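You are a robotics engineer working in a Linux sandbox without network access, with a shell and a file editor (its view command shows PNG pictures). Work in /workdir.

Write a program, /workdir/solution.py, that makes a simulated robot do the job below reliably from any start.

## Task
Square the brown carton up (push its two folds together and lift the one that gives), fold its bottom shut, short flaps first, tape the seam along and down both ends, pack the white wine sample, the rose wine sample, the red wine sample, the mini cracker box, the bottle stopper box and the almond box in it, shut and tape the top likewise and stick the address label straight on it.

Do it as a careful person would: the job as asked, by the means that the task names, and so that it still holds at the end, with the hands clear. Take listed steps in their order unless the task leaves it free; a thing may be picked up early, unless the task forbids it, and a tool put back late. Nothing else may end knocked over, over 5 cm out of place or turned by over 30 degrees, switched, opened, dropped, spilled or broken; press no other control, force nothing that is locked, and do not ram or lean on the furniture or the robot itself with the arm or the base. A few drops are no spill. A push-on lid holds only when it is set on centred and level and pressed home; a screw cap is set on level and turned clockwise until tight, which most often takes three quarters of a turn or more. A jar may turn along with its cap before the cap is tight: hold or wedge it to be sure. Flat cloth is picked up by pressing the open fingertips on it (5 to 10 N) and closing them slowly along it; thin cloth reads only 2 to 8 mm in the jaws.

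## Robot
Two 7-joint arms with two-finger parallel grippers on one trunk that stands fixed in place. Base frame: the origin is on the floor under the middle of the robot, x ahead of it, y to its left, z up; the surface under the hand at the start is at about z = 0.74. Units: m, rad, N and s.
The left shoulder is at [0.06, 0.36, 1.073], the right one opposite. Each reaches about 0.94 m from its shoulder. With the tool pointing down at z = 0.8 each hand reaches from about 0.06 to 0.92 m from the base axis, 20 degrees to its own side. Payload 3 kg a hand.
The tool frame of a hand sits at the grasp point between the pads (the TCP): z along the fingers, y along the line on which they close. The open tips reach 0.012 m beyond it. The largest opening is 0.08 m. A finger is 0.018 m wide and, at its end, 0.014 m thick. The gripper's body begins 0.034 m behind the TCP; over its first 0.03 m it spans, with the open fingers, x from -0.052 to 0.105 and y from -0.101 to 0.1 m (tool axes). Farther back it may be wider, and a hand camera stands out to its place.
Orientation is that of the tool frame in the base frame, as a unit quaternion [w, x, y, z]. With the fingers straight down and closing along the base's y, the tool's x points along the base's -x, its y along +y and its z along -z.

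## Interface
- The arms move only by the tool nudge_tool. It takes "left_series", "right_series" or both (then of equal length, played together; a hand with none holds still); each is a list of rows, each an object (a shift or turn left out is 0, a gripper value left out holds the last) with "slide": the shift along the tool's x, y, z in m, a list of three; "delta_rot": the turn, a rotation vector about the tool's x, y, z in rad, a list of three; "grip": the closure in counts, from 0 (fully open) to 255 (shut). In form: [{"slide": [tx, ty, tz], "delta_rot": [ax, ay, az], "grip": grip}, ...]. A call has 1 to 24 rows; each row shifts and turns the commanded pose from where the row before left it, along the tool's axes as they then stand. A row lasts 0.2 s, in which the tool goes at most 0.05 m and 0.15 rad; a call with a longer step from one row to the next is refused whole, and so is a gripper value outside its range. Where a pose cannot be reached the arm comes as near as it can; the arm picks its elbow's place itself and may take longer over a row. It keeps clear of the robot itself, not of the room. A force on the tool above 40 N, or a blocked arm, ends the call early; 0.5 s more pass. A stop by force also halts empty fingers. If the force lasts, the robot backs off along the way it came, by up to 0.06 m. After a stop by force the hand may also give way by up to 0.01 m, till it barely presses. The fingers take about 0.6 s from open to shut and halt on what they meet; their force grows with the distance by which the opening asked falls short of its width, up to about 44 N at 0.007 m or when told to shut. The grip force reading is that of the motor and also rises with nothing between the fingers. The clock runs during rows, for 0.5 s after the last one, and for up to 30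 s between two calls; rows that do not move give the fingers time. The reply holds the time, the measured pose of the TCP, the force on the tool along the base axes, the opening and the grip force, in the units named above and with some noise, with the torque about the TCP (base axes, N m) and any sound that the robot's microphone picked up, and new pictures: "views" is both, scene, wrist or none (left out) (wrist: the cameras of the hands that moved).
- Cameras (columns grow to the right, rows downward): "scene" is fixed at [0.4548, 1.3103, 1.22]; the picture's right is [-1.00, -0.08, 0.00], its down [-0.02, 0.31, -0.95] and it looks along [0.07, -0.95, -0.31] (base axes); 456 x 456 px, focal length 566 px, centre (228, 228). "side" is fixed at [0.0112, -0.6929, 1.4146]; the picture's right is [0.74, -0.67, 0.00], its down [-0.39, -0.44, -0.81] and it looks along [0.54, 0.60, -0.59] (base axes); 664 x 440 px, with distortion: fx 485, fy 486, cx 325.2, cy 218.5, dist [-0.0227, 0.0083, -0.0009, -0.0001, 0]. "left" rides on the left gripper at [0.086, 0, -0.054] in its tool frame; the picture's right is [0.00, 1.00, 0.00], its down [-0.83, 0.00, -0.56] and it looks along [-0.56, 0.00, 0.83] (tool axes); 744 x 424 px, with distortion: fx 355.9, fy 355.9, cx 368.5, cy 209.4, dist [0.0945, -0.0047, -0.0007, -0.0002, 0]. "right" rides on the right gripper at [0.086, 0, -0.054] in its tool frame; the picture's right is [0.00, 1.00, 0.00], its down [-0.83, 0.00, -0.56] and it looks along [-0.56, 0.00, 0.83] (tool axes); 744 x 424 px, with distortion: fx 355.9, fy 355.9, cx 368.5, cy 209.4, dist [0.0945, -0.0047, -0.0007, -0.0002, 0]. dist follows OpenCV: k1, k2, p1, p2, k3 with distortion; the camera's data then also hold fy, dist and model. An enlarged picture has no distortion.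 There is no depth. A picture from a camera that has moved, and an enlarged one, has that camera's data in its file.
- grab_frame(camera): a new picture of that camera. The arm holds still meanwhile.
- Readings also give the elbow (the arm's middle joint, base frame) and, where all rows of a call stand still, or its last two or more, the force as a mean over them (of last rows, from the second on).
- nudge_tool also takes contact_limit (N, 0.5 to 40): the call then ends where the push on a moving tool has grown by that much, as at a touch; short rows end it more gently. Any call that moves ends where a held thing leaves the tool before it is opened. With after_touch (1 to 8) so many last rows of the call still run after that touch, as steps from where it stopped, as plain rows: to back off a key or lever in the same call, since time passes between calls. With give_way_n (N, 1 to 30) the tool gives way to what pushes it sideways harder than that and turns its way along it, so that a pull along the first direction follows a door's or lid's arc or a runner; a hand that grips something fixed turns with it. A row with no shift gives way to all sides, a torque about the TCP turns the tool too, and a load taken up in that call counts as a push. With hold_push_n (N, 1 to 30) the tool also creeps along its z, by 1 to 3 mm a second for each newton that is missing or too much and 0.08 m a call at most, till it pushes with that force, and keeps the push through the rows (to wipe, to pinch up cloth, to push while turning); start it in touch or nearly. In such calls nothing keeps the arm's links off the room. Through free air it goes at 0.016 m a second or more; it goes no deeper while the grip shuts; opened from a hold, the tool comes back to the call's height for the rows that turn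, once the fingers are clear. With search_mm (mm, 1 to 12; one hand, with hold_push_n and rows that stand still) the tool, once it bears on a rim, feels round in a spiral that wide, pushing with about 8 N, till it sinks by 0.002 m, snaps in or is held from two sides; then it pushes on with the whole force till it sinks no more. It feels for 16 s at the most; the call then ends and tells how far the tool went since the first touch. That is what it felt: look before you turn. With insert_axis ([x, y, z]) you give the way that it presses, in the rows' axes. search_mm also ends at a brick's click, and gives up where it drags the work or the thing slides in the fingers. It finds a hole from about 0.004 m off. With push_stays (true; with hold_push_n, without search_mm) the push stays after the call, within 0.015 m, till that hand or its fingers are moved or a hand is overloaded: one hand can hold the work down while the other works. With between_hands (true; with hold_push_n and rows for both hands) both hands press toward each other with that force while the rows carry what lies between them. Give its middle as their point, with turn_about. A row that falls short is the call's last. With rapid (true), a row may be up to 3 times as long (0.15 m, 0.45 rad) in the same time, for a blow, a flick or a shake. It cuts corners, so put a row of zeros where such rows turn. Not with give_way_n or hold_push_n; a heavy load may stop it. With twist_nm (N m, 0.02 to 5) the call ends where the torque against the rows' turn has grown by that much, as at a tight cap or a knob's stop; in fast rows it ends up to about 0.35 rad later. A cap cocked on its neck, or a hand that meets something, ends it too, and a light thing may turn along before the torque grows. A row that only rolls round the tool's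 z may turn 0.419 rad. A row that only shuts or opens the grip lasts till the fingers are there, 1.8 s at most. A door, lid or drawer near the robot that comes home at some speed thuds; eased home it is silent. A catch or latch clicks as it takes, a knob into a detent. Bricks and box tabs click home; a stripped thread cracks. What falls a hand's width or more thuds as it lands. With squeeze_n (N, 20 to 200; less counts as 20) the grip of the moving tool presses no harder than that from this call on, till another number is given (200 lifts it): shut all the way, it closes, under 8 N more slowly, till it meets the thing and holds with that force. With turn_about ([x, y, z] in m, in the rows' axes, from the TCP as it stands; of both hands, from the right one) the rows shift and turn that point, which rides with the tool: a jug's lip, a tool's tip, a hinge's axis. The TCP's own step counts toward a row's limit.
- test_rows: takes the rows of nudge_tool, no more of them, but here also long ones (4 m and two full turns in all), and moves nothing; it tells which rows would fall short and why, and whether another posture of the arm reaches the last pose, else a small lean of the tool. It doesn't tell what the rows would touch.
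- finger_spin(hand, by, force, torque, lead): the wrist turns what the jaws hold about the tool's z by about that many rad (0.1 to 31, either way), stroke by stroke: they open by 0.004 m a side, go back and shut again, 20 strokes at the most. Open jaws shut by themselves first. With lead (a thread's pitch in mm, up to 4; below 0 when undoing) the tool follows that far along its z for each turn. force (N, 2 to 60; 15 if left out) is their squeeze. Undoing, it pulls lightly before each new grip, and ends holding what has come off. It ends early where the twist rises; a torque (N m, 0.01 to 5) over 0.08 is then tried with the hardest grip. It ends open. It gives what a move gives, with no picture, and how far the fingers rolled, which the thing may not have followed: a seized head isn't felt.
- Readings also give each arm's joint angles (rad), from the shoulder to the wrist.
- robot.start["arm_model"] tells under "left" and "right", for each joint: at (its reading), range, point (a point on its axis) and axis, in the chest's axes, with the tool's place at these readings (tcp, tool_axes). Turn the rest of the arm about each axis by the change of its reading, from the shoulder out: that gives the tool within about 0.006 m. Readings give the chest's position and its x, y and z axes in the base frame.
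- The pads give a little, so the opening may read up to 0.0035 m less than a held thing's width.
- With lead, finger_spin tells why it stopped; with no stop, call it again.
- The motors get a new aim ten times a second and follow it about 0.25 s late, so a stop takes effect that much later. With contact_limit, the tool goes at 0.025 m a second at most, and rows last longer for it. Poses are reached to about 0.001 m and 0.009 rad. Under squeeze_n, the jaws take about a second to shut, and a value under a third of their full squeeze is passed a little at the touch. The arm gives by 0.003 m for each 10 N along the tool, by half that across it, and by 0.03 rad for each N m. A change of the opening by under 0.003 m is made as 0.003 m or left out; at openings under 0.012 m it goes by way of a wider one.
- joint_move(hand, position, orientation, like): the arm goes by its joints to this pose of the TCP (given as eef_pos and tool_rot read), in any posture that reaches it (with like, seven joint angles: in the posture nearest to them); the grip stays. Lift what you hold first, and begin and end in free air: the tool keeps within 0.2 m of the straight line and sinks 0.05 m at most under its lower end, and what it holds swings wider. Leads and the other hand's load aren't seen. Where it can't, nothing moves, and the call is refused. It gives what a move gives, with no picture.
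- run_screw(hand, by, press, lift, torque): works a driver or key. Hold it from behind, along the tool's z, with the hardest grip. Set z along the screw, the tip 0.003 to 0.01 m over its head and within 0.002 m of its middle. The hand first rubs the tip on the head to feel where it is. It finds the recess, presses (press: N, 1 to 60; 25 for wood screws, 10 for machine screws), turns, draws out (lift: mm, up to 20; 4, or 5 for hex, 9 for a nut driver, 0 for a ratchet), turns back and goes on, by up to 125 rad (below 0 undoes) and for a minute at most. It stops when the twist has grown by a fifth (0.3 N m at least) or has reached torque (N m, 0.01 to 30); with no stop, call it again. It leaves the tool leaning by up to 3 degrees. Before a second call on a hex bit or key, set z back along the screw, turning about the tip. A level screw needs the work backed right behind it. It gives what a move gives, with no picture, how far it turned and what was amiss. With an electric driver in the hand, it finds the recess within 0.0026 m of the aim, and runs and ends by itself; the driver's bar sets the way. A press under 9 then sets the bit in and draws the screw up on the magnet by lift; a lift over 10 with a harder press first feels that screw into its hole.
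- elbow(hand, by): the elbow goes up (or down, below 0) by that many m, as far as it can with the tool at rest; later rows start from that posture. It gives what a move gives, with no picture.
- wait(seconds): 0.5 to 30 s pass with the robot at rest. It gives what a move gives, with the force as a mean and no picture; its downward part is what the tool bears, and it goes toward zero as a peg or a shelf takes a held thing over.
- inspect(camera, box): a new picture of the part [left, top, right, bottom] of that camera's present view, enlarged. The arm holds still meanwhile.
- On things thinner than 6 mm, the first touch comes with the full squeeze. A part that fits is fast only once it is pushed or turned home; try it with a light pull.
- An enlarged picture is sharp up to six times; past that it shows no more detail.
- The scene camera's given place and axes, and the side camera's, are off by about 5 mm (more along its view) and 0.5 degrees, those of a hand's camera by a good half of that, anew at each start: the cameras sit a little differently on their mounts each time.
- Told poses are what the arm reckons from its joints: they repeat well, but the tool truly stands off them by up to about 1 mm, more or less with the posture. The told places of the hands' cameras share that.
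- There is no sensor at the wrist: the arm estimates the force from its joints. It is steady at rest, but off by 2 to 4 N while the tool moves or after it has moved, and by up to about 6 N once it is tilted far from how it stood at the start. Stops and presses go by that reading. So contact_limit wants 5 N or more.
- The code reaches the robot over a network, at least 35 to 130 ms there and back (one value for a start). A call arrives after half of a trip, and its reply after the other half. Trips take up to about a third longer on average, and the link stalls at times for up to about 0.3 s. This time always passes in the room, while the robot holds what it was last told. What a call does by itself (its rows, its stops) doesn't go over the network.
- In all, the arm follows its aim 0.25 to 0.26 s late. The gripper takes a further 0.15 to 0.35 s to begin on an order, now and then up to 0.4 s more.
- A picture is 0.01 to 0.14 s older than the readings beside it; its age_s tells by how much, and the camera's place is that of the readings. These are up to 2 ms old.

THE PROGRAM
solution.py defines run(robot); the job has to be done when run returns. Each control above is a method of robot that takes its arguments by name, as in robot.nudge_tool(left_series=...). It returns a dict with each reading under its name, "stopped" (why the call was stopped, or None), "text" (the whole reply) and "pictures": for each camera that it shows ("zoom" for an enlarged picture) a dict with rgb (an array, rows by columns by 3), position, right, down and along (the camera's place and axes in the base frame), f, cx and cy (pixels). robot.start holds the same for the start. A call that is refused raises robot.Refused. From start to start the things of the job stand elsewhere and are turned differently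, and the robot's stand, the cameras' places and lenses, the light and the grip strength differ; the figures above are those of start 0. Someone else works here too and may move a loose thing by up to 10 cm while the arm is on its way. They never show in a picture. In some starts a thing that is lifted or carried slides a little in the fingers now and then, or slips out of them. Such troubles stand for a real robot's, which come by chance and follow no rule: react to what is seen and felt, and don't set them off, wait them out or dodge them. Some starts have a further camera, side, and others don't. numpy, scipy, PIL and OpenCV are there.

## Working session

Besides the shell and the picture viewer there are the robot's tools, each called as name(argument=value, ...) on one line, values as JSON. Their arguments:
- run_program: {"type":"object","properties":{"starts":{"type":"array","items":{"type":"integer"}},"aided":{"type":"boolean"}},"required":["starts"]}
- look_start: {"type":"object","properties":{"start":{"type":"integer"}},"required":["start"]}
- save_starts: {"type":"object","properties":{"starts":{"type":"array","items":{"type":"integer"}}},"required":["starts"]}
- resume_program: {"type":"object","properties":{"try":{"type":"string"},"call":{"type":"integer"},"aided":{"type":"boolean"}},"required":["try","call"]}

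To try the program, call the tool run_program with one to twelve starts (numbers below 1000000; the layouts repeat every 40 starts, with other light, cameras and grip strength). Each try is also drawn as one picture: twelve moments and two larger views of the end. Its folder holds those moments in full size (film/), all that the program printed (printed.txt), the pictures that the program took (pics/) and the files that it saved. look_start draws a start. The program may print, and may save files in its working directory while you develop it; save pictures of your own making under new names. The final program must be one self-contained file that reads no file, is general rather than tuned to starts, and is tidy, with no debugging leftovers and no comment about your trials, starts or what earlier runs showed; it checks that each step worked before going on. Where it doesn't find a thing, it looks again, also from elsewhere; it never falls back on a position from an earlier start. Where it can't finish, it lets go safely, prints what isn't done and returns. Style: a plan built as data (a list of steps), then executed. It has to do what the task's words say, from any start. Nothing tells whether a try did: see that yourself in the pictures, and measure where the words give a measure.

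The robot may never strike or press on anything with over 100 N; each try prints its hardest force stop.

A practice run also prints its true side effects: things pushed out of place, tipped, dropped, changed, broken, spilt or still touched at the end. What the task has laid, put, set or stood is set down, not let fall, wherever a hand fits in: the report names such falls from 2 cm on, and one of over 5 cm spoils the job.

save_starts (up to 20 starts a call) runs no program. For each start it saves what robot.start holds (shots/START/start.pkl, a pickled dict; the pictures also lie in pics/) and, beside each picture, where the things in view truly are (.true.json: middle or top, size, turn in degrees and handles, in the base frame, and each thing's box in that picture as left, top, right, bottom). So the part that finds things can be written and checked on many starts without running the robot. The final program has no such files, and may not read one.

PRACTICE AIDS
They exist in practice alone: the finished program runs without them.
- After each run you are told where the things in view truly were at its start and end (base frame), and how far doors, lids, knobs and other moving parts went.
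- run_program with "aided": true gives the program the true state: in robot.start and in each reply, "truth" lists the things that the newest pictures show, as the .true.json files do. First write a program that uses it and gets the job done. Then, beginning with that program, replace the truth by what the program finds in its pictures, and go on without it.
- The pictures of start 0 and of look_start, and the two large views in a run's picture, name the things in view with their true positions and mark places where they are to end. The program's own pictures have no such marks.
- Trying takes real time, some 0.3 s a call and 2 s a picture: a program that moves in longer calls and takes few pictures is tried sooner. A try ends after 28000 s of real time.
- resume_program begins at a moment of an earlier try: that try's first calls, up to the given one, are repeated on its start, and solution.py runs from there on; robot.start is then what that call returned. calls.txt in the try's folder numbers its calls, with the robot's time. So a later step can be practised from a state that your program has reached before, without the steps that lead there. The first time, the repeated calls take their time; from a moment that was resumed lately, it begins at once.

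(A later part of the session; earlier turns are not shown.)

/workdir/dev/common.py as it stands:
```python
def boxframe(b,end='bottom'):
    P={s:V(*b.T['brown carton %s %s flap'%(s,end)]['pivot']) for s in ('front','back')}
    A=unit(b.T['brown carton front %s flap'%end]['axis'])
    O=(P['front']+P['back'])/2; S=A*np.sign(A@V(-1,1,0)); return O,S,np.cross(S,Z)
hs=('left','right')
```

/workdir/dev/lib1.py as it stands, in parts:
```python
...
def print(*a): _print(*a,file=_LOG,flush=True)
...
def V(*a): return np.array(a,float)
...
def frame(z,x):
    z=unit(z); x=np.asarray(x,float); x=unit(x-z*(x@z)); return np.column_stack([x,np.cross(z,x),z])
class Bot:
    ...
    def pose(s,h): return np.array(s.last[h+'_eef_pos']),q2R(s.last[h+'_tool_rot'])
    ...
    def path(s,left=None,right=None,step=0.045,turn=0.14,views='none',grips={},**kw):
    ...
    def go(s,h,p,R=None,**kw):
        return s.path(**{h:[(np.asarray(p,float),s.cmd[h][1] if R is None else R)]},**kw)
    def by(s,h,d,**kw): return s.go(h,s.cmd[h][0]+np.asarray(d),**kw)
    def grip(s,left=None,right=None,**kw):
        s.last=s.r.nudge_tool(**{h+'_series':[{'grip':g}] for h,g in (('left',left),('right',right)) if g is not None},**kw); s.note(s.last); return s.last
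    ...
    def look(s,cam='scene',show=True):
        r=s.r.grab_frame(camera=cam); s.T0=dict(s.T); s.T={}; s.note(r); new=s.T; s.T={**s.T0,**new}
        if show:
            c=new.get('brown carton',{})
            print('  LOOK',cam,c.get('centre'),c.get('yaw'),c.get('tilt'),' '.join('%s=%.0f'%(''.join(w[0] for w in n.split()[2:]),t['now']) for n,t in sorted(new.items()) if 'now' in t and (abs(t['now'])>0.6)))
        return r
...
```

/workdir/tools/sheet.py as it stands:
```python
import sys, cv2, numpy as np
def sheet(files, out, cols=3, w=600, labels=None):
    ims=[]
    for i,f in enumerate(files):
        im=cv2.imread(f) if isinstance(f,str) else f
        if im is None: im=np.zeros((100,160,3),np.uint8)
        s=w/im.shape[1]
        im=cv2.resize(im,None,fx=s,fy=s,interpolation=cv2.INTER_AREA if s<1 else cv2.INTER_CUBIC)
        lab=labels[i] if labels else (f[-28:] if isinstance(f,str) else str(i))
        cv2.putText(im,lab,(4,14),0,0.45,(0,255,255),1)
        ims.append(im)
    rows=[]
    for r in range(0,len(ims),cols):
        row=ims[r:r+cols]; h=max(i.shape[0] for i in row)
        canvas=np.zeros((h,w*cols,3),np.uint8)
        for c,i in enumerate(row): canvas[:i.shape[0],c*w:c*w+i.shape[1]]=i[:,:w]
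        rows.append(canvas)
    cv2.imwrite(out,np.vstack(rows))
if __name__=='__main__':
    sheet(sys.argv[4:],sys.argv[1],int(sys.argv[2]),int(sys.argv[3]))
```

```bash
cd /workdir && cat dev/e6.py && echo ------- && cat dev/e7.py && echo ------- && cat dev/e8.py && echo ------- && cat dev/e10.py
```

```text
def square(b):
    c=b.T['brown carton']; a=D(c['yaw']); X=V(math.cos(a),math.sin(a),0); Y=np.cross(Z,X); C=V(*c['centre'][:2],0.74)
    b.grip(100,100); b.quiet=True
    FL=C-0.12*X; FR=C+0.29*X
    def RH(t,cam): return frame(-Z*math.cos(D(t))+X*math.sin(D(t)),cam*(X*math.cos(D(t))+Z*math.sin(D(t))))
    RL=RH(8,-1); RR=RH(5,1)
    b.path(left=[(FL-0.025*X+0.15*Z,RL)],right=[(FR+0.018*X+0.15*Z,RR)])
    b.path(left=[(FL-0.025*X+0.05*Z,RL)],right=[(FR+0.018*X+0.05*Z,RR)])
    b.path(left=[(FL-0.015*X+0.013*Z,RL)],right=[(FR+0.018*X+0.014*Z,RR)],step=0.004)
    b.by('right',-0.04*X,contact_limit=8,step=0.002)
    b.by('right',-0.008*X+0.006*Z,step=0.002); b.look('right')
    for i in range(8):
        if b.T['brown carton back wall']['now']<177.5: break
        b.by('right',-0.003*X,step=0.002); b.look('right')
    p0=b.pose('right')[0]; t0=3
    u=lambda t: X*math.cos(D(t))+Z*math.sin(D(t))
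    b.path(right=[(p0+0.17*(u(t)-u(t0))-X*0.008*(1-t/34),RR) for t in np.linspace(3,32,10)[1:]])
    b.look('scene'); b.quiet=False
    c=b.T['brown carton']; C=V(*c['centre'][:2],0.74); FL=C-0.12*X+0.003*Z; PV=C+0.12*X+0.003*Z
    def right(t,pre=0.004):
        R=RH(np.interp(t,[32,70,95],[5,40,45]),1); F=PV+(0.17-pre)*u(t)+0.002*Z
        return (F+0.0095*R[:,0]+np.interp(t,[32,60],[-0.004,0.002])*R[:,2],R)
    pl=b.cmd['left'][0]
    def left(t): return (pl-X*np.interp(t,[32,70],[0.003,0.007])+Z*np.interp(t,[32,70],[0,0.002]),RH(np.interp(t,[32,70],[8,22]),-1))
    ts=np.linspace(32,89,24)[1:]
    b.path(right=[right(t) for t in ts],left=[left(t) for t in ts])
    b.by('left',-0.01*X+0.02*Z);b.go('left',V(0.45,0.5,1.0)); b.look('side')
    c=b.T['brown carton']; C=V(*c['centre'][:2],0.74); PV=C+0.12*X+0.003*Z; t0=b.T['brown carton right wall']['now']; assert t0>85
    def over(t,pre): p,R=right(t,pre); return p+X*0.17*0.6*(math.cos(D(t0))-math.cos(D(t))),R
    b.path(right=[over(t,np.interp(t,[100,125],[0.004,0.002])) for t in np.linspace(t0,134,12)]); b.look('side')
    b.r.wait(seconds=3)
    c=b.T['brown carton']; C=V(*c['centre'][:2],0.74); PV=C+0.12*X+0.003*Z
    b.path(right=[right(t,np.interp(t,[100,130],[-0.003,0])) for t in np.linspace(132,75,20)]); b.by('right',0.05*X+0.05*Z); b.look('side')
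    assert b.T['brown carton right wall']['now']>70
def stand(b,goal):
    c=b.T['brown carton']; a=D(c['yaw']); X=V(math.cos(a),math.sin(a),0); Y=np.cross(Z,X); C=V(*c['centre'][:2],0.74)
    th=D(b.T['brown carton right wall']['now'])
    H=C+0.17*(X*math.cos(th)+Z*math.sin(th))+0.002*Z-0.05*Y   # hinge of the back bottom flap
    b.grip(right=100)
    def RP(t): return frame(Y*math.cos(D(t))-Z*math.sin(D(t)),X)
    b.go('right',H-0.1*Y+0.12*Z,RP(60)); b.go('right',H-0.13*Y+0.01*Z,RP(5)); b.go('right',H-0.065*Y,RP(5),step=0.02)
    b.grip(right=255); b.look('side')
    E=C+0.137*Y   # pivot edge on the table
    way=[]
    for t in np.linspace(0,90,13)[1:]:
        Q=rv(-X*D(t)); h=E+Q@(H-E)-Y*0.2*t/90+0.025*Z*t/90; way.append((h-0.065*Q@Y,Q@RP(5-5*t/90)))
    b.path(right=way); b.look('side')
    p=goal+V(0.02,-0.083,0); p[2]=0.74+0.187+0.065
    b.go('right',p+0.025*Z,DOWN); b.look('side')
    b.go('right',p-0.01*Z,step=0.003,contact_limit=6); b.look('side')
    b.grip(right=100); b.by('right',0.15*Z); b.look('side'); b.look('right')
def run(robot):
    b=Bot(robot); square(b); stand(b,V(0.58,0,0))
    for n,t in b.T.items():
        if 'carton' in n: print(n,{k:v for k,v in t.items() if k in ('centre','pivot','axis','now','handles')})
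-------
def boxframe(b,end='bottom'):
    P={s:V(*b.T['brown carton %s %s flap'%(s,end)]['pivot']) for s in ('front','back','left','right')}
    A={s:unit(b.T['brown carton %s %s flap'%(s,end)]['axis']) for s in P}
    O=(P['front']+P['back'])/2; S=A['front']*np.sign(A['front']@V(-1,1,0)); return O,S,np.cross(S,Z),P,A
def run(robot):
    b=Bot(robot)
    R=Rz(D(-45))@DOWN; W=V(1,1,0)/2**.5; S=np.cross(Z,W)
    p=V(0.56,-0.03,0.74+0.187+0.065)-0.086*W+0.012*S
    b.go('right',p+0.025*Z,R)
    b.go('right',p-0.01*Z,step=0.003,contact_limit=6)
    b.grip(right=0); b.by('right',0.1*Z); b.look('side'); b.look('scene')
    O,S,W,P,A=boxframe(b); print(O,S)
    def tip(h,al,rho):
        s=1 if h=='left' else -1
        H=O+s*0.1205*S-0.004*Z
        n=-s*S*math.cos(D(al))-Z*math.sin(D(al)); u=Z*math.cos(D(al))-s*S*math.sin(D(al))
        c=H+rho*u-0.002*n
        return c+s*S*np.interp(al,[80,110],[0.054,0.042])+0.012*Z+0.0265*W, frame(-Z,-W)
    hs=('left','right')
    b.path(**{h:[(tip(h,-15,0.06)[0]+0.1*Z,frame(-Z,-W)),tip(h,-15,0.06)] for h in hs}); b.look('side')
    def sweep(a0,a1,rho=0.05):
        b.path(**{h:[tip(h,a,np.interp(a,[0,40],[0.06,rho])) for a in np.linspace(a0,a1,int(abs(a1-a0)/8)+2)[1:]] for h in hs})
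    sweep(-15,45); b.look('side'); sweep(45,90); b.look('side'); sweep(90,10); b.look('side')
    sweep(10,90); robot.wait(seconds=5); sweep(90,10); b.look('side')
    sweep(10,130); b.look('side'); sweep(130,30); b.look('side')
    sweep(30,130); robot.wait(seconds=5); sweep(130,30); b.look('side'); robot.wait(seconds=10); b.look('side')
-------
def run(robot):
    b=Bot(robot); b.look('scene'); b.look('side')
    O,S,W=boxframe(b); print(O,S); b.grip(0,0)
    def tip(h,al,rho):
        w=W if h=='left' else -W
        t=D(np.interp(al,[0,70],[10,30]))
        R=frame(-Z*math.cos(t)-w*math.sin(t),w)
        n=-w*math.cos(D(al))-Z*math.sin(D(al)); u=Z*math.cos(D(al))-w*math.sin(D(al))
        c=O+0.086*w+rho*u-0.002*n
        return c-0.012*R[:,2]+0.009*R[:,0]*np.interp(al,[55,70],[1,-1])*1+(0*Z), R
    def tip(h,al,rho):
        w=W if h=='left' else -W
        t=D(np.interp(al,[0,70],[10,30]))
        R=frame(-Z*math.cos(t)-w*math.sin(t),w)
        n=-w*math.cos(D(al))-Z*math.sin(D(al)); u=Z*math.cos(D(al))-w*math.sin(D(al))
        c=O+0.086*w+rho*u-0.002*n
        p=c-0.012*R[:,2]; return p-n*0.009*abs(n@R[:,0]),R
    b.path(**{h:[(b.cmd[h][0]+0.1*Z,b.cmd[h][1])] for h in hs})
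    b.go('left',O+0.2*W+0.17*Z+0.12*S,frame(-Z,S)); b.go('right',O-0.15*W+0.17*Z-0.05*S,frame(-Z,-W))
    b.path(**{h:[(tip(h,-15,0.06)[0]+0.1*Z,tip(h,-15,0.06)[1]),tip(h,-15,0.06)] for h in hs}); b.look('side')
    def sweep(a0,a1,rho=0.055):
        b.path(**{h:[tip(h,a,np.interp(a,[0,40],[0.06,rho])) for a in np.linspace(a0,a1,int(abs(a1-a0)/6)+2)[1:]] for h in hs})
    sweep(-15,30); b.look('side'); sweep(30,60); b.look('side'); sweep(60,90); b.look('side'); robot.wait(seconds=5); sweep(90,20); b.look('side')
    b.path(**{h:[(b.cmd[h][0]+0.1*Z,b.cmd[h][1])] for h in hs})
    G=V(0.57,-0.406,0.769); a=D(-3); gx=V(math.cos(a),math.sin(a),0); gy=np.cross(Z,gx)
    p=G-0.05*gx-0.018*gy; R=frame(-Z,-gx)
    b.go('right',p+0.25*Z,R); b.go('right',p+0.06*Z,R); b.go('right',p-0.004*Z,R,step=0.01); b.grip(right=255); b.look('right')
    b.by('right',0.1*Z,step=0.01); b.look('right'); print(b.T['red tape gun'],b.last['right_torque'],b.last['right_gripper_force']); b.look('side')
-------
def run(robot):
    b=Bot(robot); b.look('scene'); b.look('side')
    O,S,W=boxframe(b); print(O,S); b.grip(255,0)
    b.path(**{h:[(b.cmd[h][0]+0.1*Z,b.cmd[h][1])] for h in hs})
    t=D(35); RB=frame(-Z*math.cos(t)-S*math.sin(t),S)
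    def edge(w,al,pre,rho=0.086,s=0.105):
        c=O+0.086*w+s*S+(rho-pre)*(Z*math.cos(D(al))-w*math.sin(D(al)))+0.00175*Z*math.sin(D(al))
        return c-0.012*RB[:,2]-0.007*RB[:,0],RB
    b.go('left',edge(W,0,0)[0]+0.08*S+0.06*Z,RB)
    t=D(25); RA=frame(-Z*math.cos(t)-W*math.sin(t),-W); pa=O-0.05*W-0.012*Z-0.012*RA[:,2]
    b.go('right',pa+0.16*Z,RA); b.go('right',pa+0.05*Z); b.go('right',pa,step=0.01); b.look('side')
    b.go('left',*edge(W,0,-0.015)); b.go('left',*edge(W,0,0.01),step=0.002,contact_limit=6); print('touch',(b.pose('left')[0]-edge(W,0,0)[0])@Z)
    b.path(left=[edge(W,a,0.004) for a in (0,3,6,10,15,20)]); b.look('side')
    b.path(left=[edge(W,a,0.003) for a in np.linspace(20,50,7)]); b.look('side')
    b.by('right',0.16*Z); b.go('right',V(0.5,-0.35,1.05),DOWN)
    b.path(left=[edge(W,a,np.interp(a,[50,90],[0.003,0.012])) for a in np.linspace(50,90,9)]); b.look('side'); robot.wait(seconds=3)
    b.path(left=[edge(W,a,np.interp(a,[30,90],[-0.01,0.012])) for a in np.linspace(90,30,9)]); b.look('side')
    O,S,W=boxframe(b)
    b.go('left',*edge(W,0,-0.02)); b.go('left',*edge(-W,0,-0.02))
    b.path(left=[edge(-W,0,p) for p in (-0.01,-0.005,-0.002,0,0.002)]+[edge(-W,a,0.004) for a in (0,3,6,10,15,20)]); b.look('side')
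    b.path(left=[edge(-W,a,0.003) for a in np.linspace(20,50,7)]); b.look('side')
    b.path(left=[edge(-W,a,np.interp(a,[50,90],[0.003,0.012])) for a in np.linspace(50,90,9)]); b.look('side'); robot.wait(seconds=3)
    b.path(left=[edge(-W,a,np.interp(a,[30,90],[-0.01,0.012])) for a in np.linspace(90,30,9)]); b.look('side')
```

View /workdir/start0/pics/000_side.png

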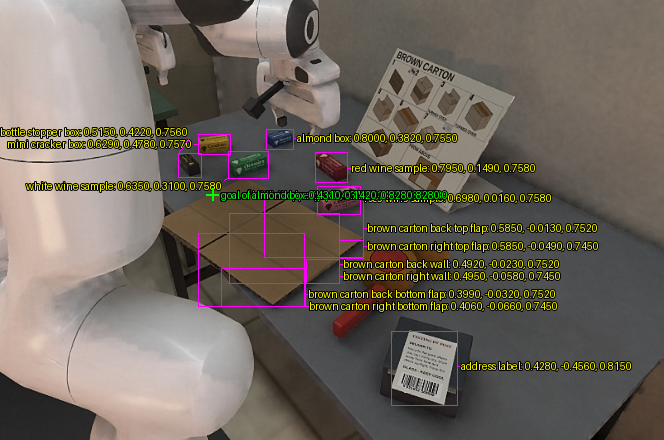

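```bash
cd /workdir && cat runs/020_start7/calls.txt | cut -c1-150 | tail -32; cat runs/020_start7/log.txt | cut -c1-200; ls runs/020_start7 runs/020_start7/pics; cat tools/kin.py tools/ortho.py
```

```text
59 103.3 s grab_frame
60 104.7 s nudge_tool
61 105.9 s nudge_tool
62 108.9 s nudge_tool
63 110.3 s nudge_tool
64 111.5 s nudge_tool
65 113.1 s nudge_tool
66 113.1 s grab_frame
67 114.3 s nudge_tool
68 116.9 s nudge_tool
69 118.7 s nudge_tool
70 118.8 s grab_frame
71 120.8 s nudge_tool
72 120.9 s grab_frame
73 121.9 s nudge_tool
74 124.8 s nudge_tool
75 127.2 s nudge_tool
76 127.2 s grab_frame
77 130.8 s wait
78 133.2 s nudge_tool
79 133.3 s grab_frame
80 135.1 s nudge_tool
81 136.5 s nudge_tool
82 139.3 s nudge_tool
83 139.4 s grab_frame
84 141.7 s nudge_tool
85 141.8 s grab_frame
86 142.7 s nudge_tool
87 142.8 s grab_frame
88 146.4 s wait
89 147.3 s nudge_tool
90 147.4 s grab_frame
  LOOK scene [0.617, 0.034, 0.876] 135.0 90 bbf=-2 fbf=-2 lbf=79 lw=88 rbf=82 rw=88
  LOOK side [0.617, 0.034, 0.876] 135.0 90 bbf=-2 fbf=-2 lbf=79 lw=88 rbf=82 rw=88
[ 0.554  -0.0255  0.927 ] [-0.7121  0.7021 -0.    ]
 105.9 l [0.4715 0.0959 1.0814] err [0.1 0.  0.6] 0.000 F [-0.6, -0.3, -1.4] w 0.0  
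 105.9 r [ 0.6837 -0.1171  1.0803] err [-0.3  0.3  0. ] 0.003 F [0.2, -0.9, -1.6] w 0.08  
 108.9 l [0.4821 0.1662 1.0865] err [ 0.3 -0.2 -0.3] 0.006 F [-1.1, -2.3, -0.8] w 0.0  
 110.3 r [ 0.5231 -0.0582  1.0866] err [ 0.6 -0.7  0.7] 0.006 F [2.4, 2.3, -2.0] w 0.08  
 111.5 r [ 0.5225 -0.057   0.9766] err [0.  0.5 0.7] 0.002 F [0.2, 0.7, 0.3] w 0.08  
 113.1 r [ 0.5221 -0.0571  0.926 ] err [-0.4  0.4  0.1] 0.002 F [-0.3, 1.6, 4.4] w 0.08  
  LOOK side [0.617, 0.034, 0.876] 135.0 90 bbf=-2 btf=1 bw=92 fbf=-1 lbf=101 lw=88 rbf=101 rw=88
 114.3 l [0.5389 0.1102 1.0417] err [ 0.1 -0.1 -0.1] 0.008 F [-1.3, 0.0, -0.6] w 0.0  
 116.9 l [0.5394 0.1111 1.0281] err [ 0.6  0.8 11.3] 0.006 F [-1.4, -1.6, 0.9] w 0.0   row 10 (left hand):  changed by as much as was asked; the 
touch 0.001255140414074818
 118.7 l [0.5195 0.0909 1.0236] err [0.4 0.6 5.1] 0.008 F [1.1, 1.3, 14.5] w 0.0  
  LOOK side [0.617, 0.034, 0.876] 135.0 90 bbf=-2 btf=1 bw=92 fbf=18 lbf=100 lw=88 rbf=100 rw=88
 120.8 l [0.4952 0.0655 1.0009] err [1.  0.5 5.4] 0.009 F [1.2, -0.4, 15.7] w 0.0  
  LOOK side [0.618, 0.035, 0.876] 135.0 90 bbf=-2 bw=92 fbf=46 lbf=102 lw=88 rbf=101 rw=88
 121.9 r [ 0.5235 -0.0596  0.9562] err [   1.    -2.1 -129.7] 0.023 F [0.7, 0.3, -1.1] w 0.08   row 3 (right hand):  passed its limit at 56 N (the reading
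 124.8 r [ 0.5014 -0.3497  1.0486] err [ 1.4  0.3 -1.4] 0.010 F [0.7, 0.0, 0.6] w 0.08  
 127.2 l [0.4881 0.0579 0.9472] err [1.3 0.3 4.6] 0.010 F [-1.9, 0.7, -0.3] w 0.0  
  LOOK side [0.534, -0.146, 0.876] 166.0 90 bbf=-1 bw=92 fbf=19 lbf=88 lw=88 rbf=82 rw=88
 133.2 l [0.5053 0.0759 1.0299] err [ 0.2 -0.2  5. ] 0.009 F [-0.9, -1.4, -1.5] w 0.0  
  LOOK side [0.534, -0.146, 0.876] 166.0 90 bbf=-1 bw=92 fbf=19 lbf=88 lw=88 rbf=82 rw=88
 135.1 l [ 0.4282 -0.1194  1.0505] err [0.3 0.1 3.7] 0.011 F [-0.9, 0.4, -0.3] w 0.0  
 136.5 l [ 0.3864 -0.2861  1.0494] err [-0.2  0.4  2.6] 0.011 F [0.2, 1.3, -0.7] w 0.0  
 139.3 l [ 0.3938 -0.2598  1.026 ] err [ 0.5 -0.6  7.5] 0.015 F [-2.0, -4.8, 8.6] w 0.0  
  LOOK side [0.536, -0.139, 0.876] 165.0 90 bbf=11 bw=91 fbf=19 lbf=85 lw=89 rbf=82 rw=89
 141.7 l [ 0.4047 -0.2249  1.0237] err [ 2.8 -0.2 28.2] 0.037 F [-1.9, -2.9, 9.7] w 0.0 [-0.894, -0.77, 1.871, 2.005, 1.178, 0.442, -0.454]  row 7 (left hand):  passed its limit at 41 N (the readings
  LOOK side [0.549, -0.121, 0.876] 161.0 90 bbf=16 bw=90 fbf=18 lbf=82 lw=90 rbf=82 rw=90
 142.7 l [ 0.4057 -0.2247  1.0256] err [  1.3 -10.1  83. ] 0.035 F [-3.2, 0.6, 8.9] w 0.0 [-0.894, -0.77, 1.868, 2.004, 1.171, 0.447, -0.445]  row 2 (left hand):  passed its limit at 56 N (the reading
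  LOOK side [0.553, -0.117, 0.876] 161.0 90 bbf=12 bw=90 fbf=18 lbf=81 lw=90 rbf=82 rw=90
 147.3 l [ 0.4065 -0.2231  1.0253] err [ 8.4 16.8  0.4] 0.052 F [-1.4, 0.0, 6.1] w 0.0003 [-0.894, -0.761, 1.876, 2.012, 1.19, 0.421, -0.463]  row 2 (left hand):  passed its limit at 49 N (the reading
  LOOK side [0.554, -0.118, 0.876] 160.0 90 bbf=13 bw=90 fbf=16 lbf=81 lw=90 rbf=82 rw=90
runs/020_start7:
calls.txt
film
film.png
log.txt
pics
printed.txt
solution.py

runs/020_start7/pics:
076_side.json
076_side.png
077_scene.json
077_scene.png
078_side.json
078_side.png
086_side.json
086_side.png
091_side.json
091_side.png
093_side.json
093_side.png
098_side.json
098_side.png
102_side.json
102_side.png
106_side.json
106_side.png
109_side.json
109_side.png
111_side.json
111_side.png
114_side.json
114_side.png
import numpy as np, pickle, math
from scipy.spatial.transform import Rotation as Rot
np.set_printoptions(precision=3,suppress=True,linewidth=200)
def rv(v):
    v=np.asarray(v,float); a=math.sqrt(v@v)
    if a<1e-12: return np.eye(3)
    x,y,z=v/a; K=np.array([[0,-z,y],[z,0,-x],[-y,x,0]]); return np.eye(3)+math.sin(a)*K+(1-math.cos(a))*K@K
def logR(R): return Rot.from_matrix(R).as_rotvec()
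def unit(v): v=np.asarray(v,float); return v/np.linalg.norm(v)
def frame(z,x):
    z=unit(z); x=np.asarray(x,float); x=unit(x-z*(x@z)); return np.column_stack([x,np.cross(z,x),z])
def V(*a): return np.array(a,float)
D=math.radians; Z=V(0,0,1)
class Arm:
    def __init__(s,st,h):
        m=st['arm_model'][h]; o=np.array(st['chest position'])
        s.at=np.array(m['at']); s.lim=np.array(m['range']); s.pt=np.array(m['point'])+o; s.ax=np.array(m['axis']); s.ax/=np.linalg.norm(s.ax,axis=1)[:,None]
        s.tcp=np.array(m['tcp'])+o; s.R=np.array(m['tool_axes']).T
    def fk(s,q):
        R=np.eye(3); t=np.zeros(3); P=[];A=[]
        for i in range(7):
            p=R@s.pt[i]+t; a=R@s.ax[i]; P.append(p);A.append(a)
            Q=rv(a*(q[i]-s.at[i])); R=Q@R; t=Q@(t-p)+p
        return R@s.tcp+t,R@s.R,np.array(P),np.array(A)
    def ik(s,p,R,q,n=40,avoid=0.3):
        q=np.array(q,float); mid=s.lim.mean(1); half=(s.lim[:,1]-s.lim[:,0])/2
        for k in range(n):
            pp,RR,P,A=s.fk(q); e=np.r_[p-pp,0.3*logR(R@RR.T)]
            J=np.vstack([np.cross(A,pp-P).T,0.3*A.T]); Ji=J.T@np.linalg.inv(J@J.T+1e-4*np.eye(6))
            m=half-abs(q-mid); g=-np.sign(q-mid)*np.maximum(0,0.5-m)*avoid
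            dq=Ji@e+(np.eye(7)-Ji@J)@g
            dq*=min(1,0.3/max(1e-9,abs(dq).max())); q=np.clip(q+dq,s.lim[:,0],s.lim[:,1])
            if abs(dq).max()<1e-3: break
        pp,RR,P,A=s.fk(q); return q,np.linalg.norm(np.r_[p-pp,0.3*logR(R@RR.T)])
    def track(s,way,q):
        out=[]
        for p1,R1 in way:
            p,R,_,_=s.fk(q); w=logR(R.T@R1); k=int(max(np.linalg.norm(p1-p)/0.05,np.linalg.norm(w)/0.15))+1
            for j in range(1,k+1): q,e=s.ik(p+(p1-p)*j/k,R@rv(w*j/k),q,8 if j<k else 30)
            out.append((q,e,float(np.minimum(q-s.lim[:,0],s.lim[:,1]-q).min())))
        return out
st=pickle.load(open('/workdir/shots/0/start.pkl','rb')); ARM={h:Arm(st,h) for h in ('left','right')}
def show(h,way,q=None):
    a=ARM[h]; r=a.track(way,a.at if q is None else q)
    for q,e,m in r: print(h[0],q,'e%.3f m%.2f'%(e,m),'elb',a.fk(q)[2][3],'wr',a.fk(q)[2][5])
    return r[-1][0]
import pickle,sys,numpy as np,cv2
sys.path.insert(0,'tools'); from sheet import sheet
def proj(c,P):
    d=P-c['position']; z=d@c['along']; x=d@c['right']/z; y=d@c['down']/z
    k=c.get('dist',np.zeros(5)); r2=x*x+y*y; g=1+k[0]*r2+k[1]*r2*r2
    u=c['cx']+c['f']*(x*g+2*k[2]*x*y+k[3]*(r2+2*x*x)); v=c['cy']+c.get('fy',c['f'])*(y*g+k[2]*(r2+2*y*y)+2*k[3]*x*y)
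    bad=(z<0.01)|(r2>2.5); u[bad]=-1; v[bad]=-1
    return u,v
def ortho(c,res=0.004):
    xs=np.arange(1.25,0.15,-res); ys=np.arange(0.95,-0.95,-res)
    P=np.stack([*np.meshgrid(xs,ys,indexing='ij'),np.full((len(xs),len(ys)),0.745)],-1)
    u,v=proj(c,P); return cv2.remap(c['rgb'][...,::-1].copy(),u.astype('f4'),v.astype('f4'),cv2.INTER_LINEAR)
if __name__=='__main__':
    ims=[];L=[]
    for s in sys.argv[1:]:
        st=pickle.load(open(f'shots/{s}/start.pkl','rb')); o=None
        for n in ('side','scene'):
            i=ortho(st['pictures'][n])
            if o is None: o=i
            else:
                g=o.astype(int); m=(g.sum(2)==0)|((g.min(2)>135)&(i.sum(2)>0)); o[m]=i[m]
        for x in (0.3,0.6,0.9): cv2.line(o,(0,int((1.25-x)/0.004)),(999,int((1.25-x)/0.004)),(255,255,0),1)
        for y in (-.6,-.3,0,.3,.6): cv2.line(o,(int((0.95-y)/0.004),0),(int((0.95-y)/0.004),999),(255,255,0),1)
        ims.append(o);L.append(s)
    sheet(ims,'view/a.png',4,440,L)
```

```bash
cd /workdir && cat > dev/e11.py <<'EOF'
def ok(r):
    assert not r['stopped'], r['stopped']
def run(robot):
    b=Bot(robot); b.look('scene'); b.look('side')
    O,S,W=boxframe(b); print(O,S)
    t=D(35); RB=frame(-Z*math.cos(t)-S*math.sin(t),S)
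    def edge(w,al,pre,rho=0.086,s=0.105):
        c=O+0.086*w+s*S+(rho-pre)*(Z*math.cos(D(al))-w*math.sin(D(al)))+0.00175*Z*math.sin(D(al))
        return c-0.012*RB[:,2]-0.007*RB[:,0],RB
    b.cmd['left']=edge(W,50,0.003)
    ok(b.by('right',0.012*Z,step=0.006)); ok(b.by('right',-0.04*S+0.02*Z,step=0.01)); ok(b.by('right',-0.06*S+0.12*Z,step=0.02)); b.look('side')
    ok(b.go('right',O-0.2*W-0.05*S+0.17*Z,frame(-Z,-W)))
    ok(b.path(left=[edge(W,a,np.interp(a,[50,90],[0.003,0.012])) for a in np.linspace(50,90,9)])); b.look('side')
    b.grip(right=255)
    def tip(al,rho):
        w=-W; t=D(np.interp(al,[0,70],[10,30]))
        R=frame(-Z*math.cos(t)-w*math.sin(t),w)
        n=-w*math.cos(D(al))-Z*math.sin(D(al)); u=Z*math.cos(D(al))-w*math.sin(D(al))
        c=O+0.086*w+rho*u-0.002*n-0.05*S
        p=c-0.012*R[:,2]; return p-n*0.009*abs(n@R[:,0]),R
    ok(b.path(right=[(tip(-15,0.07)[0]+0.08*Z,tip(-15,0.07)[1]),tip(-15,0.07)]))
    ok(b.path(right=[tip(a,0.07) for a in np.linspace(-15,30,9)])); b.look('side')
    ok(b.path(right=[tip(a,0.07) for a in np.linspace(30,90,11)])); b.look('side'); robot.wait(seconds=4)
    ok(b.path(right=[tip(a,0.07) for a in np.linspace(90,20,8)])); b.look('side')
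    ok(b.path(left=[edge(W,a,np.interp(a,[30,90],[-0.01,0.012])) for a in np.linspace(90,30,9)])); b.look('side')
    O,S,W=boxframe(b); print(O,S)
    b.grip(0,0); ok(b.by('right',0.1*Z-0.05*W))
    RL=frame(-Z,S); p=O+0.06*S+0.014*Z
    ok(b.go('left',p+0.1*Z,RL)); ok(b.go('left',p+0.01*Z,RL,step=0.01)); b.look('side'); b.go('left',p-0.01*Z,RL,step=0.002,contact_limit=12); b.look('side'); b.look('left')
    t=b.T['red tape gun']; print(t)
    G=V(*t['centre']); a=D(t['yaw']); gx=V(math.cos(a),math.sin(a),0); gy=np.cross(Z,gx)
    p=G-0.05*gx-0.018*gy; R=frame(-Z,-gx); p[2]=0.779
    ok(b.go('right',p+0.25*Z,R)); ok(b.go('right',p+0.06*Z,R)); b.look('right'); ok(b.go('right',p,R,step=0.01)); b.grip(right=255); b.look('right')
    ok(b.by('right',0.1*Z,step=0.01)); b.look('right'); print(b.T['red tape gun'],b.last['right_torque'],b.last['right_gripper_force']); b.look('side')
    print(sorted(b.T))
EOF
cat dev/lib1.py dev/common.py dev/e11.py > solution.py
```

```text
(no output)
```

resume_program(try="020_start7", call=72, aided=true)

```text
start 7: the program crashed; ended at 155 s after 24 calls; force stops 1, the hardest at 44 N; side effects: parcel front bottom is still touched; parcel back bottom is still touched; picture: runs/021_start7/film.png
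truly, at the start (base frame, m): brown carton middle [0.593, 0.024, 0.742], turned -100.0 degrees; white wine sample middle [0.623, 0.329, 0.758], turned -35.0 degrees; brown carton inside top [0.549, 0.032, 0.828], turned -100.0 degrees; rose wine sample middle [0.821, -0.024, 0.758], turned 86.0 degrees; red wine sample middle [0.719, 0.226, 0.758], turned 1.0 degrees; mini cracker box middle [0.539, 0.413, 0.757], turned 88.0 degrees; bottle stopper box middle [0.423, 0.128, 0.756], turned 70.0 degrees; almond box middle [0.734, 0.352, 0.755], turned 167.0 degrees; address label middle [0.539, -0.576, 0.815], turned -90.0 degrees; brown carton back wall middle [0.563, -0.143, 0.752], turned to 178.0 degrees (shut 90.0, open 0.0); brown carton right wall middle [0.557, -0.178, 0.745], turned to 2.0 degrees (shut 90.0, open 0.0); brown carton back bottom flap middle [0.471, -0.126, 0.752], turned to 0.0 degrees (shut 90.0, open 0.0); brown carton right bottom flap middle [0.468, -0.161, 0.745], turned to -0.0 degrees (shut 90.0, open 0.0); brown carton back top flap middle [0.655, -0.16, 0.752], turned to 0.0 degrees (shut 90.0, open 0.0); brown carton right top flap middle [0.645, -0.193, 0.745], turned to -0.0 degrees (shut 90.0, open 0.0); brown carton left bottom flap middle [0.511, 0.075, 0.749], turned to 0.0 degrees (shut 90.0, open 0.0)
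truly, at the end (base frame, m): brown carton middle [0.648, 0.118, 0.876], turned 151.0 degrees; white wine sample middle [0.623, 0.332, 0.758], turned -34.0 degrees; brown carton inside top [0.606, 0.041, 0.921], turned 151.0 degrees; rose wine sample middle [0.821, -0.024, 0.758], turned 86.0 degrees; red wine sample middle [0.719, 0.226, 0.758], turned 1.0 degrees; mini cracker box middle [0.539, 0.413, 0.757], turned 88.0 degrees; bottle stopper box middle [0.423, 0.128, 0.756], turned 70.0 degrees; almond box middle [0.734, 0.352, 0.755], turned 167.0 degrees; address label middle [0.539, -0.576, 0.815], turned -90.0 degrees; brown carton right bottom flap middle [0.533, 0.079, 0.926], turned to 86.8 degrees (shut 90.0, open 0.0); brown carton front bottom flap middle [0.63, 0.085, 0.95], turned to 58.7 degrees (shut 90.0, open 0.0); brown carton back bottom flap middle [0.559, -0.031, 0.97], turned to 1.2 degrees (shut 90.0, open 0.0); brown carton right wall middle [0.496, 0.101, 0.876], turned to 87.8 degrees (shut 90.0, open 0.0); brown carton back wall middle [0.559, -0.032, 0.876], turned to 92.2 degrees (shut 90.0, open 0.0); brown carton left bottom flap middle [0.673, 0.007, 0.924], turned to 89.0 degrees (shut 90.0, open 0.0); brown carton right top flap middle [0.496, 0.102, 0.787], turned to 0.0 degrees (shut 90.0, open 0.0)
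truly, parts that move: brown carton back wall turns from 90 (shut) to 0 (open) degrees: 178 at the start, 91.4 to 178 on the way, 92.2 at the end; brown carton right wall turns from 90 (shut) to 0 (open) degrees: 2 at the start, 2 to 88.6 on the way, 87.8 at the end; brown carton back bottom flap turns from 90 (shut) to 0 (open) degrees: 0 at the start, -1.5 to 5.7 on the way, 1.2 at the end; brown carton right bottom flap turns from 90 (shut) to 0 (open) degrees: -0 at the start, -0 to 101.2 on the way, 86.8 at the end; brown carton back top flap turns from 90 (shut) to 0 (open) degrees: 0 at the start, -0.3 to 1 on the way, 0.5 at the end; brown carton right top flap turns from 90 (shut) to 0 (open) degrees: -0 at the start, -0 to -0 on the way, 0 at the end; brown carton left bottom flap turns from 90 (shut) to 0 (open) degrees: 0 at the start, 0 to 101.5 on the way, 89 at the end; brown carton left wall turns from 90 (shut) to 0 (open) degrees: 87.8 at the start, 87.7 to 88.6 on the way, 87.7 at the end
Traceback (most recent call last):
  File "solution.py", line 116, in run
    ok(b.go('left',p+0.1*Z,RL)); ok(b.go('left',p+0.01*Z,RL,step=0.01)); b.look('side'); b.go('left',p-0.01*Z,RL,step=0.002,contact_limit=12); b.look('side'); b.look('left')
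                                 ~~^^^^^^^^^^^^^^^^^^^^^^^^^^^^^^^^^^^^
  File "solution.py", line 89, in ok
    assert not r['stopped'], r['stopped']
           ^^^^^^^^^^^^^^^^
AssertionError: stopped in row 9 (left hand): the force on the tool passed its limit at 44 N (the readings are from after the stop); the commanded pose is now the measured one
```

```bash
cd /workdir && R=$(ls -d runs/*|tail -1); echo $R; cut -c1-220 $R/log.txt; tail -3 $R/printed.txt
```

```text
runs/021_start7
  LOOK scene [0.618, 0.035, 0.876] 135.0 90 bbf=-2 bw=92 fbf=46 lbf=102 lw=88 rbf=101 rw=88
  LOOK side [0.618, 0.035, 0.876] 135.0 90 bbf=-2 bw=92 fbf=46 lbf=102 lw=88 rbf=101 rw=88
[ 0.555  -0.0245  0.927 ] [-0.7121  0.7021 -0.    ]
 122.1 r [ 0.5223 -0.0576  0.9381] err [1.  0.1 0.3] 0.007 F [-0.2, -0.2, -1.6] w 0.08  
 123.7 r [ 0.5507 -0.0857  0.9587] err [0.9 0.1 0.9] 0.003 F [-0.3, 1.9, -1.4] w 0.08  
 125.7 r [ 0.5925 -0.1275  1.0788] err [-0.   0.4  1. ] 0.004 F [-1.9, 1.3, -0.7] w 0.08  
  LOOK side [0.626, 0.048, 0.88] 142.0 90 bbf=-2 bw=91 fbf=50 lbf=88 lw=89 rbf=86 rw=89
 127.1 r [ 0.4509 -0.2022  1.0968] err [ 0.7 -0.2 -0.2] 0.010 F [1.0, 0.3, 0.4] w 0.08  
 129.5 l [0.4866 0.056  0.9435] err [-1.2 -2.6  0.9] 0.006 F [-1.7, -1.6, 6.1] w 0.0  
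  LOOK side [0.628, 0.054, 0.877] 140.0 90 bbf=-2 bw=91 fbf=90 lbf=90 rbf=90 rw=89
 132.6 r [ 0.509  -0.1418  1.0039] err [0.4 1.  0.3] 0.005 F [0.1, 0.4, -0.5] w 0.0  
 135.0 r [ 0.5482 -0.1039  1.0043] err [ 0.9 -0.4  1.3] 0.006 F [-0.5, -3.6, 3.4] w 0.0  
  LOOK side [0.629, 0.063, 0.876] 143.0 90 bbf=6 bw=92 fbf=90 lbf=90 rbf=90 rw=88
 137.9 r [ 0.5758 -0.0746  0.9449] err [0.6 0.7 1. ] 0.004 F [-0.1, -0.2, 0.8] w 0.0  
  LOOK side [0.648, 0.121, 0.876] 151.0 90 bw=92 fbf=62 lbf=89 rbf=87 rw=88
 145.0 r [ 0.5388 -0.1127  1.0081] err [ 0.2 -0.4  0.6] 0.010 F [1.5, 1.0, 0.7] w 0.0  
  LOOK side [0.649, 0.12, 0.876] 151.0 90 bw=92 fbf=62 lbf=89 rbf=87 rw=88
 147.5 l [0.505  0.0757 1.0243] err [-1.1 -1.4 -0.6] 0.004 F [-0.7, -2.4, -2.8] w 0.0  
  LOOK side [0.649, 0.12, 0.876] 151.0 90 bw=92 fbf=52 lbf=89 lw=88 rbf=86 rw=88
[0.6045 0.045  0.927 ] [-0.8779  0.4789 -0.    ]
 150.4 r [ 0.5149 -0.156   1.1069] err [ 0.2  0.2 -0.6] 0.006 F [0.8, -0.3, -1.1] w 0.08  
 152.0 l [0.551  0.072  1.0408] err [-0.8 -1.7 -0.2] 0.007 F [-1.7, -1.3, -1.4] w 0.08  
 154.5 l [0.5518 0.0697 0.9732] err [-0.  -4.  22.2] 0.069 F [-0.4, -1.6, 0.1] w 0.08 [-1.946, -0.229, 2.442, 2.108, 0.281, 0.859, -0.19]  row 9 (left hand):  passed its limit at 44 N (the readings
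    assert not r['stopped'], r['stopped']
           ^^^^^^^^^^^^^^^^
AssertionError: stopped in row 9 (left hand): the force on the tool passed its limit at 44 N (the readings are from after the stop); the commanded pose is now the measured one
```

```bash
cd /workdir && R=$(ls -d runs/*|tail -1); ls $R/pics/*.png; python3 tools/sheet.py view/a.png 3 560 $(ls $R/pics/*side.png | head -6)
```

```text
runs/021_start7/pics/094_side.png
runs/021_start7/pics/095_scene.png
runs/021_start7/pics/096_side.png
runs/021_start7/pics/100_side.png
runs/021_start7/pics/104_side.png
runs/021_start7/pics/108_side.png
runs/021_start7/pics/111_side.png
runs/021_start7/pics/114_side.png
runs/021_start7/pics/117_side.png
```

View /workdir/view/a.png

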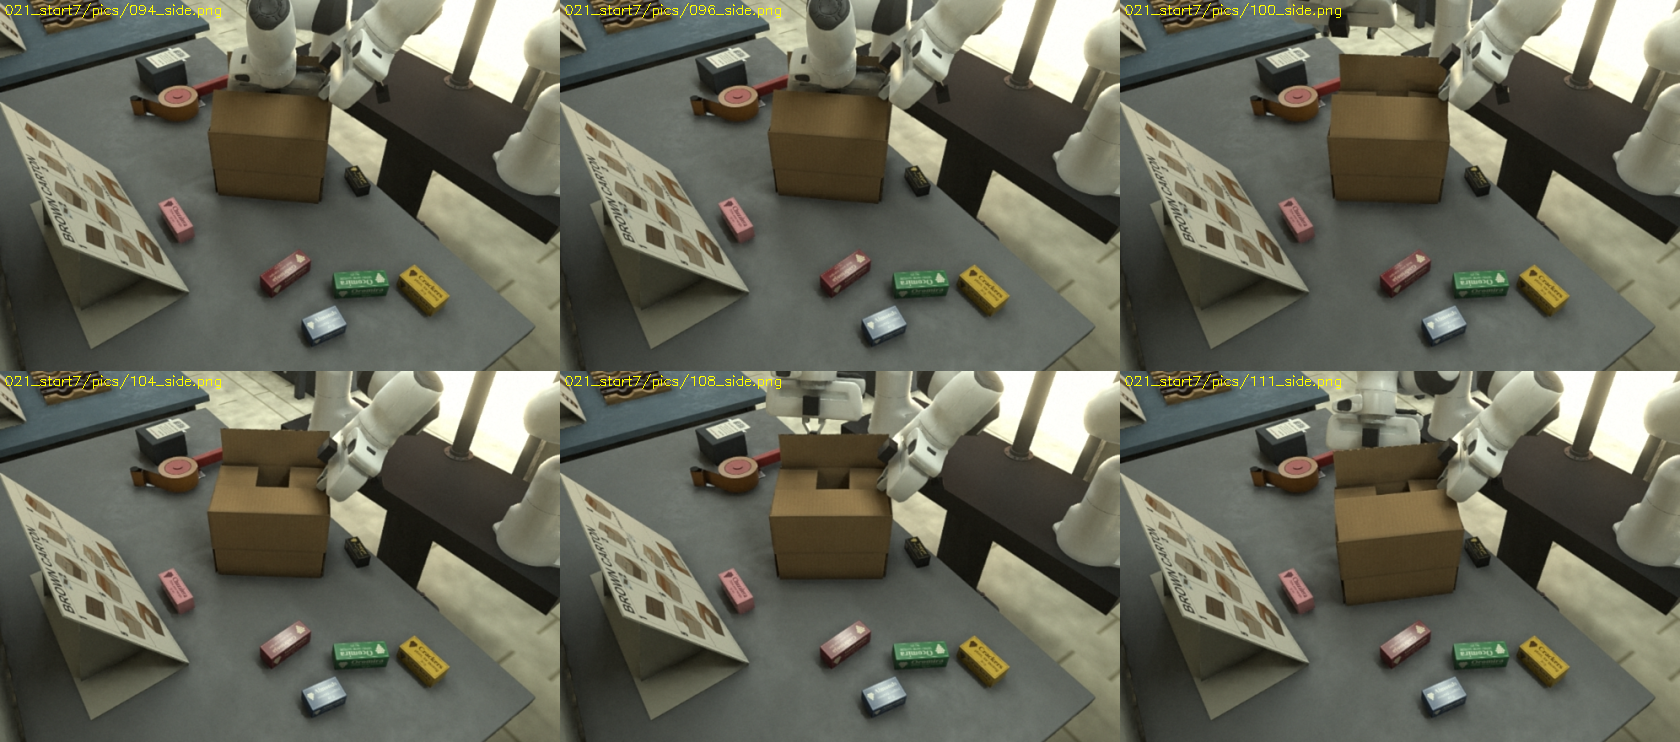

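```bash
cd /workdir
cat > dev/e12.py <<'EOF'
def ok(r):
    assert not r['stopped'], r['stopped']
def lean(d,t,x): return frame(-Z*math.cos(D(t))-d*math.sin(D(t)),x)
def run(robot):
    b=Bot(robot); b.look('scene'); b.look('side')
    O,S,W=boxframe(b); print(O,S); b.quiet=True
    ok(b.path(**{h:[(b.cmd[h][0]+0.1*Z,b.cmd[h][1])] for h in hs}))
    RA=lean(S,20,-W); ya=RA[:,1]*np.sign(RA[:,1]@S)
    pa=O+0.075*S+0.03*W-0.008*Z-0.012*RA[:,2]+0.04*ya
    ok(b.go('left',pa+0.12*Z,RA)); ok(b.go('left',pa+0.03*Z)); b.quiet=False; ok(b.go('left',pa,step=0.005)); b.look('side')
    def edge(w,al,pre,s,dz=0):
        R=lean(w,15,w)
        c=O+0.086*w+s*S+0.086*(Z*math.cos(D(al))-w*math.sin(D(al)))+(0.00175*math.sin(D(al))-pre+dz)*Z
        return c-0.012*R[:,2],R
    def crease(h,w,s,mid=None):
        b.quiet=True
        ok(b.go(h,*edge(w,0,-0.08,s))); ok(b.go(h,*edge(w,0,-0.012,s))); b.go(h,*edge(w,0,0.01,s),step=0.002,contact_limit=6); print('touch',(b.pose(h)[0]-edge(w,0,0,s)[0])@Z); b.quiet=False
        ok(b.path(**{h:[edge(w,a,0.004,s) for a in (0,3,6,10,15)]})); b.look('side')
        for a0 in (15,25,35):
            ok(b.path(**{h:[edge(w,a,0.005,s) for a in (a0+3,a0+7,a0+10)]})); b.look('side')
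        if mid: mid()
        ok(b.path(**{h:[edge(w,a,0.004,s) for a in np.linspace(45,88,9)]})); b.look('side'); robot.wait(seconds=4)
        ok(b.path(**{h:[edge(w,a,np.interp(a,[30,88],[-0.005,0.002]),s) for a in np.linspace(88,30,9)]})); b.look('side')
        ok(b.by(h,0.06*Z+0.1*w))
    def away():
        ok(b.by('left',0.03*Z+0.01*S,step=0.01)); ok(b.by('left',0.1*Z+0.1*S+0.08*W)); b.look('side')
    crease('right',-W,-0.04,away)
    O,S,W=boxframe(b)
    ok(b.go('left',O+0.2*W+0.17*Z+0.12*S,frame(-Z,S)))
    crease('left',W,0.0)
    O,S,W=boxframe(b); print(O,S)
    b.grip(left=140)
    RL=frame(-Z,S); p=O+0.03*S+0.014*Z
    ok(b.go('left',p+0.1*Z,RL)); ok(b.go('left',p+0.03*Z,RL,step=0.01)); b.look('side'); ok(b.go('left',p+0.003*Z,RL,step=0.004)); b.look('side'); ok(b.go('left',p-0.005*Z,RL,step=0.002)); b.look('side'); b.look('left')
    t=b.T['red tape gun']; print(t)
    G=V(*t['centre']); a=D(t['yaw']); gx=V(math.cos(a),math.sin(a),0); gy=np.cross(Z,gx)
    p=G-0.05*gx-0.018*gy; R=frame(-Z,-gx); p[2]=0.779
    ok(b.go('right',p+0.25*Z,R)); ok(b.go('right',p+0.06*Z,R)); b.look('right'); ok(b.go('right',p,R,step=0.01)); b.grip(right=255); b.look('right')
    ok(b.by('right',0.1*Z,step=0.01)); b.look('right'); print(b.T['red tape gun'],b.last['right_torque'],b.last['right_gripper_force']); b.look('side')
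    print(sorted(b.T))
EOF
cat dev/lib1.py dev/common.py dev/e12.py > solution.py
cat > tools/last.sh <<'EOF'
#!/bin/bash
R=$(ls -d /workdir/runs/*|tail -1); echo $R; cut -c1-${1:-170} $R/log.txt
EOF
chmod +x tools/last.sh
```

```text
(no output)
```

resume_program(try="017_start7", call=57, aided=true)

```text
start 7: the program crashed; ended at 171 s after 54 calls; force stops 0; side effects: parcel back bottom is still touched; parcel front bottom is still touched; picture: runs/022_start7/film.png
truly, at the start (base frame, m): brown carton middle [0.593, 0.024, 0.742], turned -100.0 degrees; white wine sample middle [0.623, 0.329, 0.758], turned -35.0 degrees; brown carton inside top [0.549, 0.032, 0.828], turned -100.0 degrees; rose wine sample middle [0.821, -0.024, 0.758], turned 86.0 degrees; red wine sample middle [0.719, 0.226, 0.758], turned 1.0 degrees; mini cracker box middle [0.539, 0.413, 0.757], turned 88.0 degrees; bottle stopper box middle [0.423, 0.128, 0.756], turned 70.0 degrees; almond box middle [0.734, 0.352, 0.755], turned 167.0 degrees; address label middle [0.539, -0.576, 0.815], turned -90.0 degrees; brown carton back wall middle [0.563, -0.143, 0.752], turned to 178.0 degrees (shut 90.0, open 0.0); brown carton right wall middle [0.557, -0.178, 0.745], turned to 2.0 degrees (shut 90.0, open 0.0); brown carton back bottom flap middle [0.471, -0.126, 0.752], turned to 0.0 degrees (shut 90.0, open 0.0); brown carton right bottom flap middle [0.468, -0.161, 0.745], turned to -0.0 degrees (shut 90.0, open 0.0); brown carton back top flap middle [0.655, -0.16, 0.752], turned to 0.0 degrees (shut 90.0, open 0.0); brown carton right top flap middle [0.645, -0.193, 0.745], turned to -0.0 degrees (shut 90.0, open 0.0); brown carton left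 bottom flap middle [0.511, 0.075, 0.749], turned to 0.0 degrees (shut 90.0, open 0.0)
truly, at the end (base frame, m): brown carton middle [0.595, 0.019, 0.876], turned 137.0 degrees; white wine sample middle [0.623, 0.332, 0.758], turned -34.0 degrees; brown carton inside top [0.535, -0.044, 0.921], turned 137.0 degrees; rose wine sample middle [0.821, -0.024, 0.758], turned 86.0 degrees; red wine sample middle [0.719, 0.226, 0.758], turned 1.0 degrees; mini cracker box middle [0.539, 0.413, 0.757], turned 88.0 degrees; bottle stopper box middle [0.423, 0.128, 0.756], turned 70.0 degrees; almond box middle [0.734, 0.352, 0.755], turned 167.0 degrees; address label middle [0.539, -0.576, 0.815], turned -90.0 degrees; brown carton front bottom flap middle [0.565, -0.012, 0.927], turned to 90.2 degrees (shut 90.0, open 0.0); brown carton right bottom flap middle [0.477, 0.01, 0.923], turned to 90.0 degrees (shut 90.0, open 0.0); brown carton back bottom flap middle [0.504, -0.075, 0.927], turned to 90.3 degrees (shut 90.0, open 0.0); brown carton left bottom flap middle [0.592, -0.097, 0.923], turned to 90.0 degrees (shut 90.0, open 0.0); brown carton right wall middle [0.446, 0.04, 0.876], turned to 89.4 degrees (shut 90.0, open 0.0); brown carton back wall middle [0.474, -0.106, 0.876], turned to 90.6 degrees (shut 90.0, open 0.0); brown carton left wall middle [0.623, -0.127, 0.876], turned to 89.4 degrees (shut 90.0, open 0.0)
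truly, parts that move: brown carton back wall turns from 90 (shut) to 0 (open) degrees: 178 at the start, 90.4 to 178 on the way, 90.6 at the end; brown carton right wall turns from 90 (shut) to 0 (open) degrees: 2 at the start, 2 to 89.6 on the way, 89.4 at the end; brown carton back bottom flap turns from 90 (shut) to 0 (open) degrees: 0 at the start, -1.5 to 90.4 on the way, 90.3 at the end; brown carton right bottom flap turns from 90 (shut) to 0 (open) degrees: -0 at the start, -0 to 109.4 on the way, 90 at the end; brown carton back top flap turns from 90 (shut) to 0 (open) degrees: 0 at the start, 0 to 1.9 on the way, 0.9 at the end; brown carton right top flap turns from 90 (shut) to 0 (open) degrees: -0 at the start, -0 to -0 on the way, 0 at the end; brown carton left bottom flap turns from 90 (shut) to 0 (open) degrees: 0 at the start, 0 to 90.6 on the way, 90 at the end; brown carton left wall turns from 90 (shut) to 0 (open) degrees: 87.8 at the start, 87.4 to 89.6 on the way, 89.4 at the end
Traceback (most recent call last):
  File "solution.py", line 122, in run
    t=b.T['red tape gun']; print(t)
      ~~~^^^^^^^^^^^^^^^^
KeyError: 'red tape gun'
```

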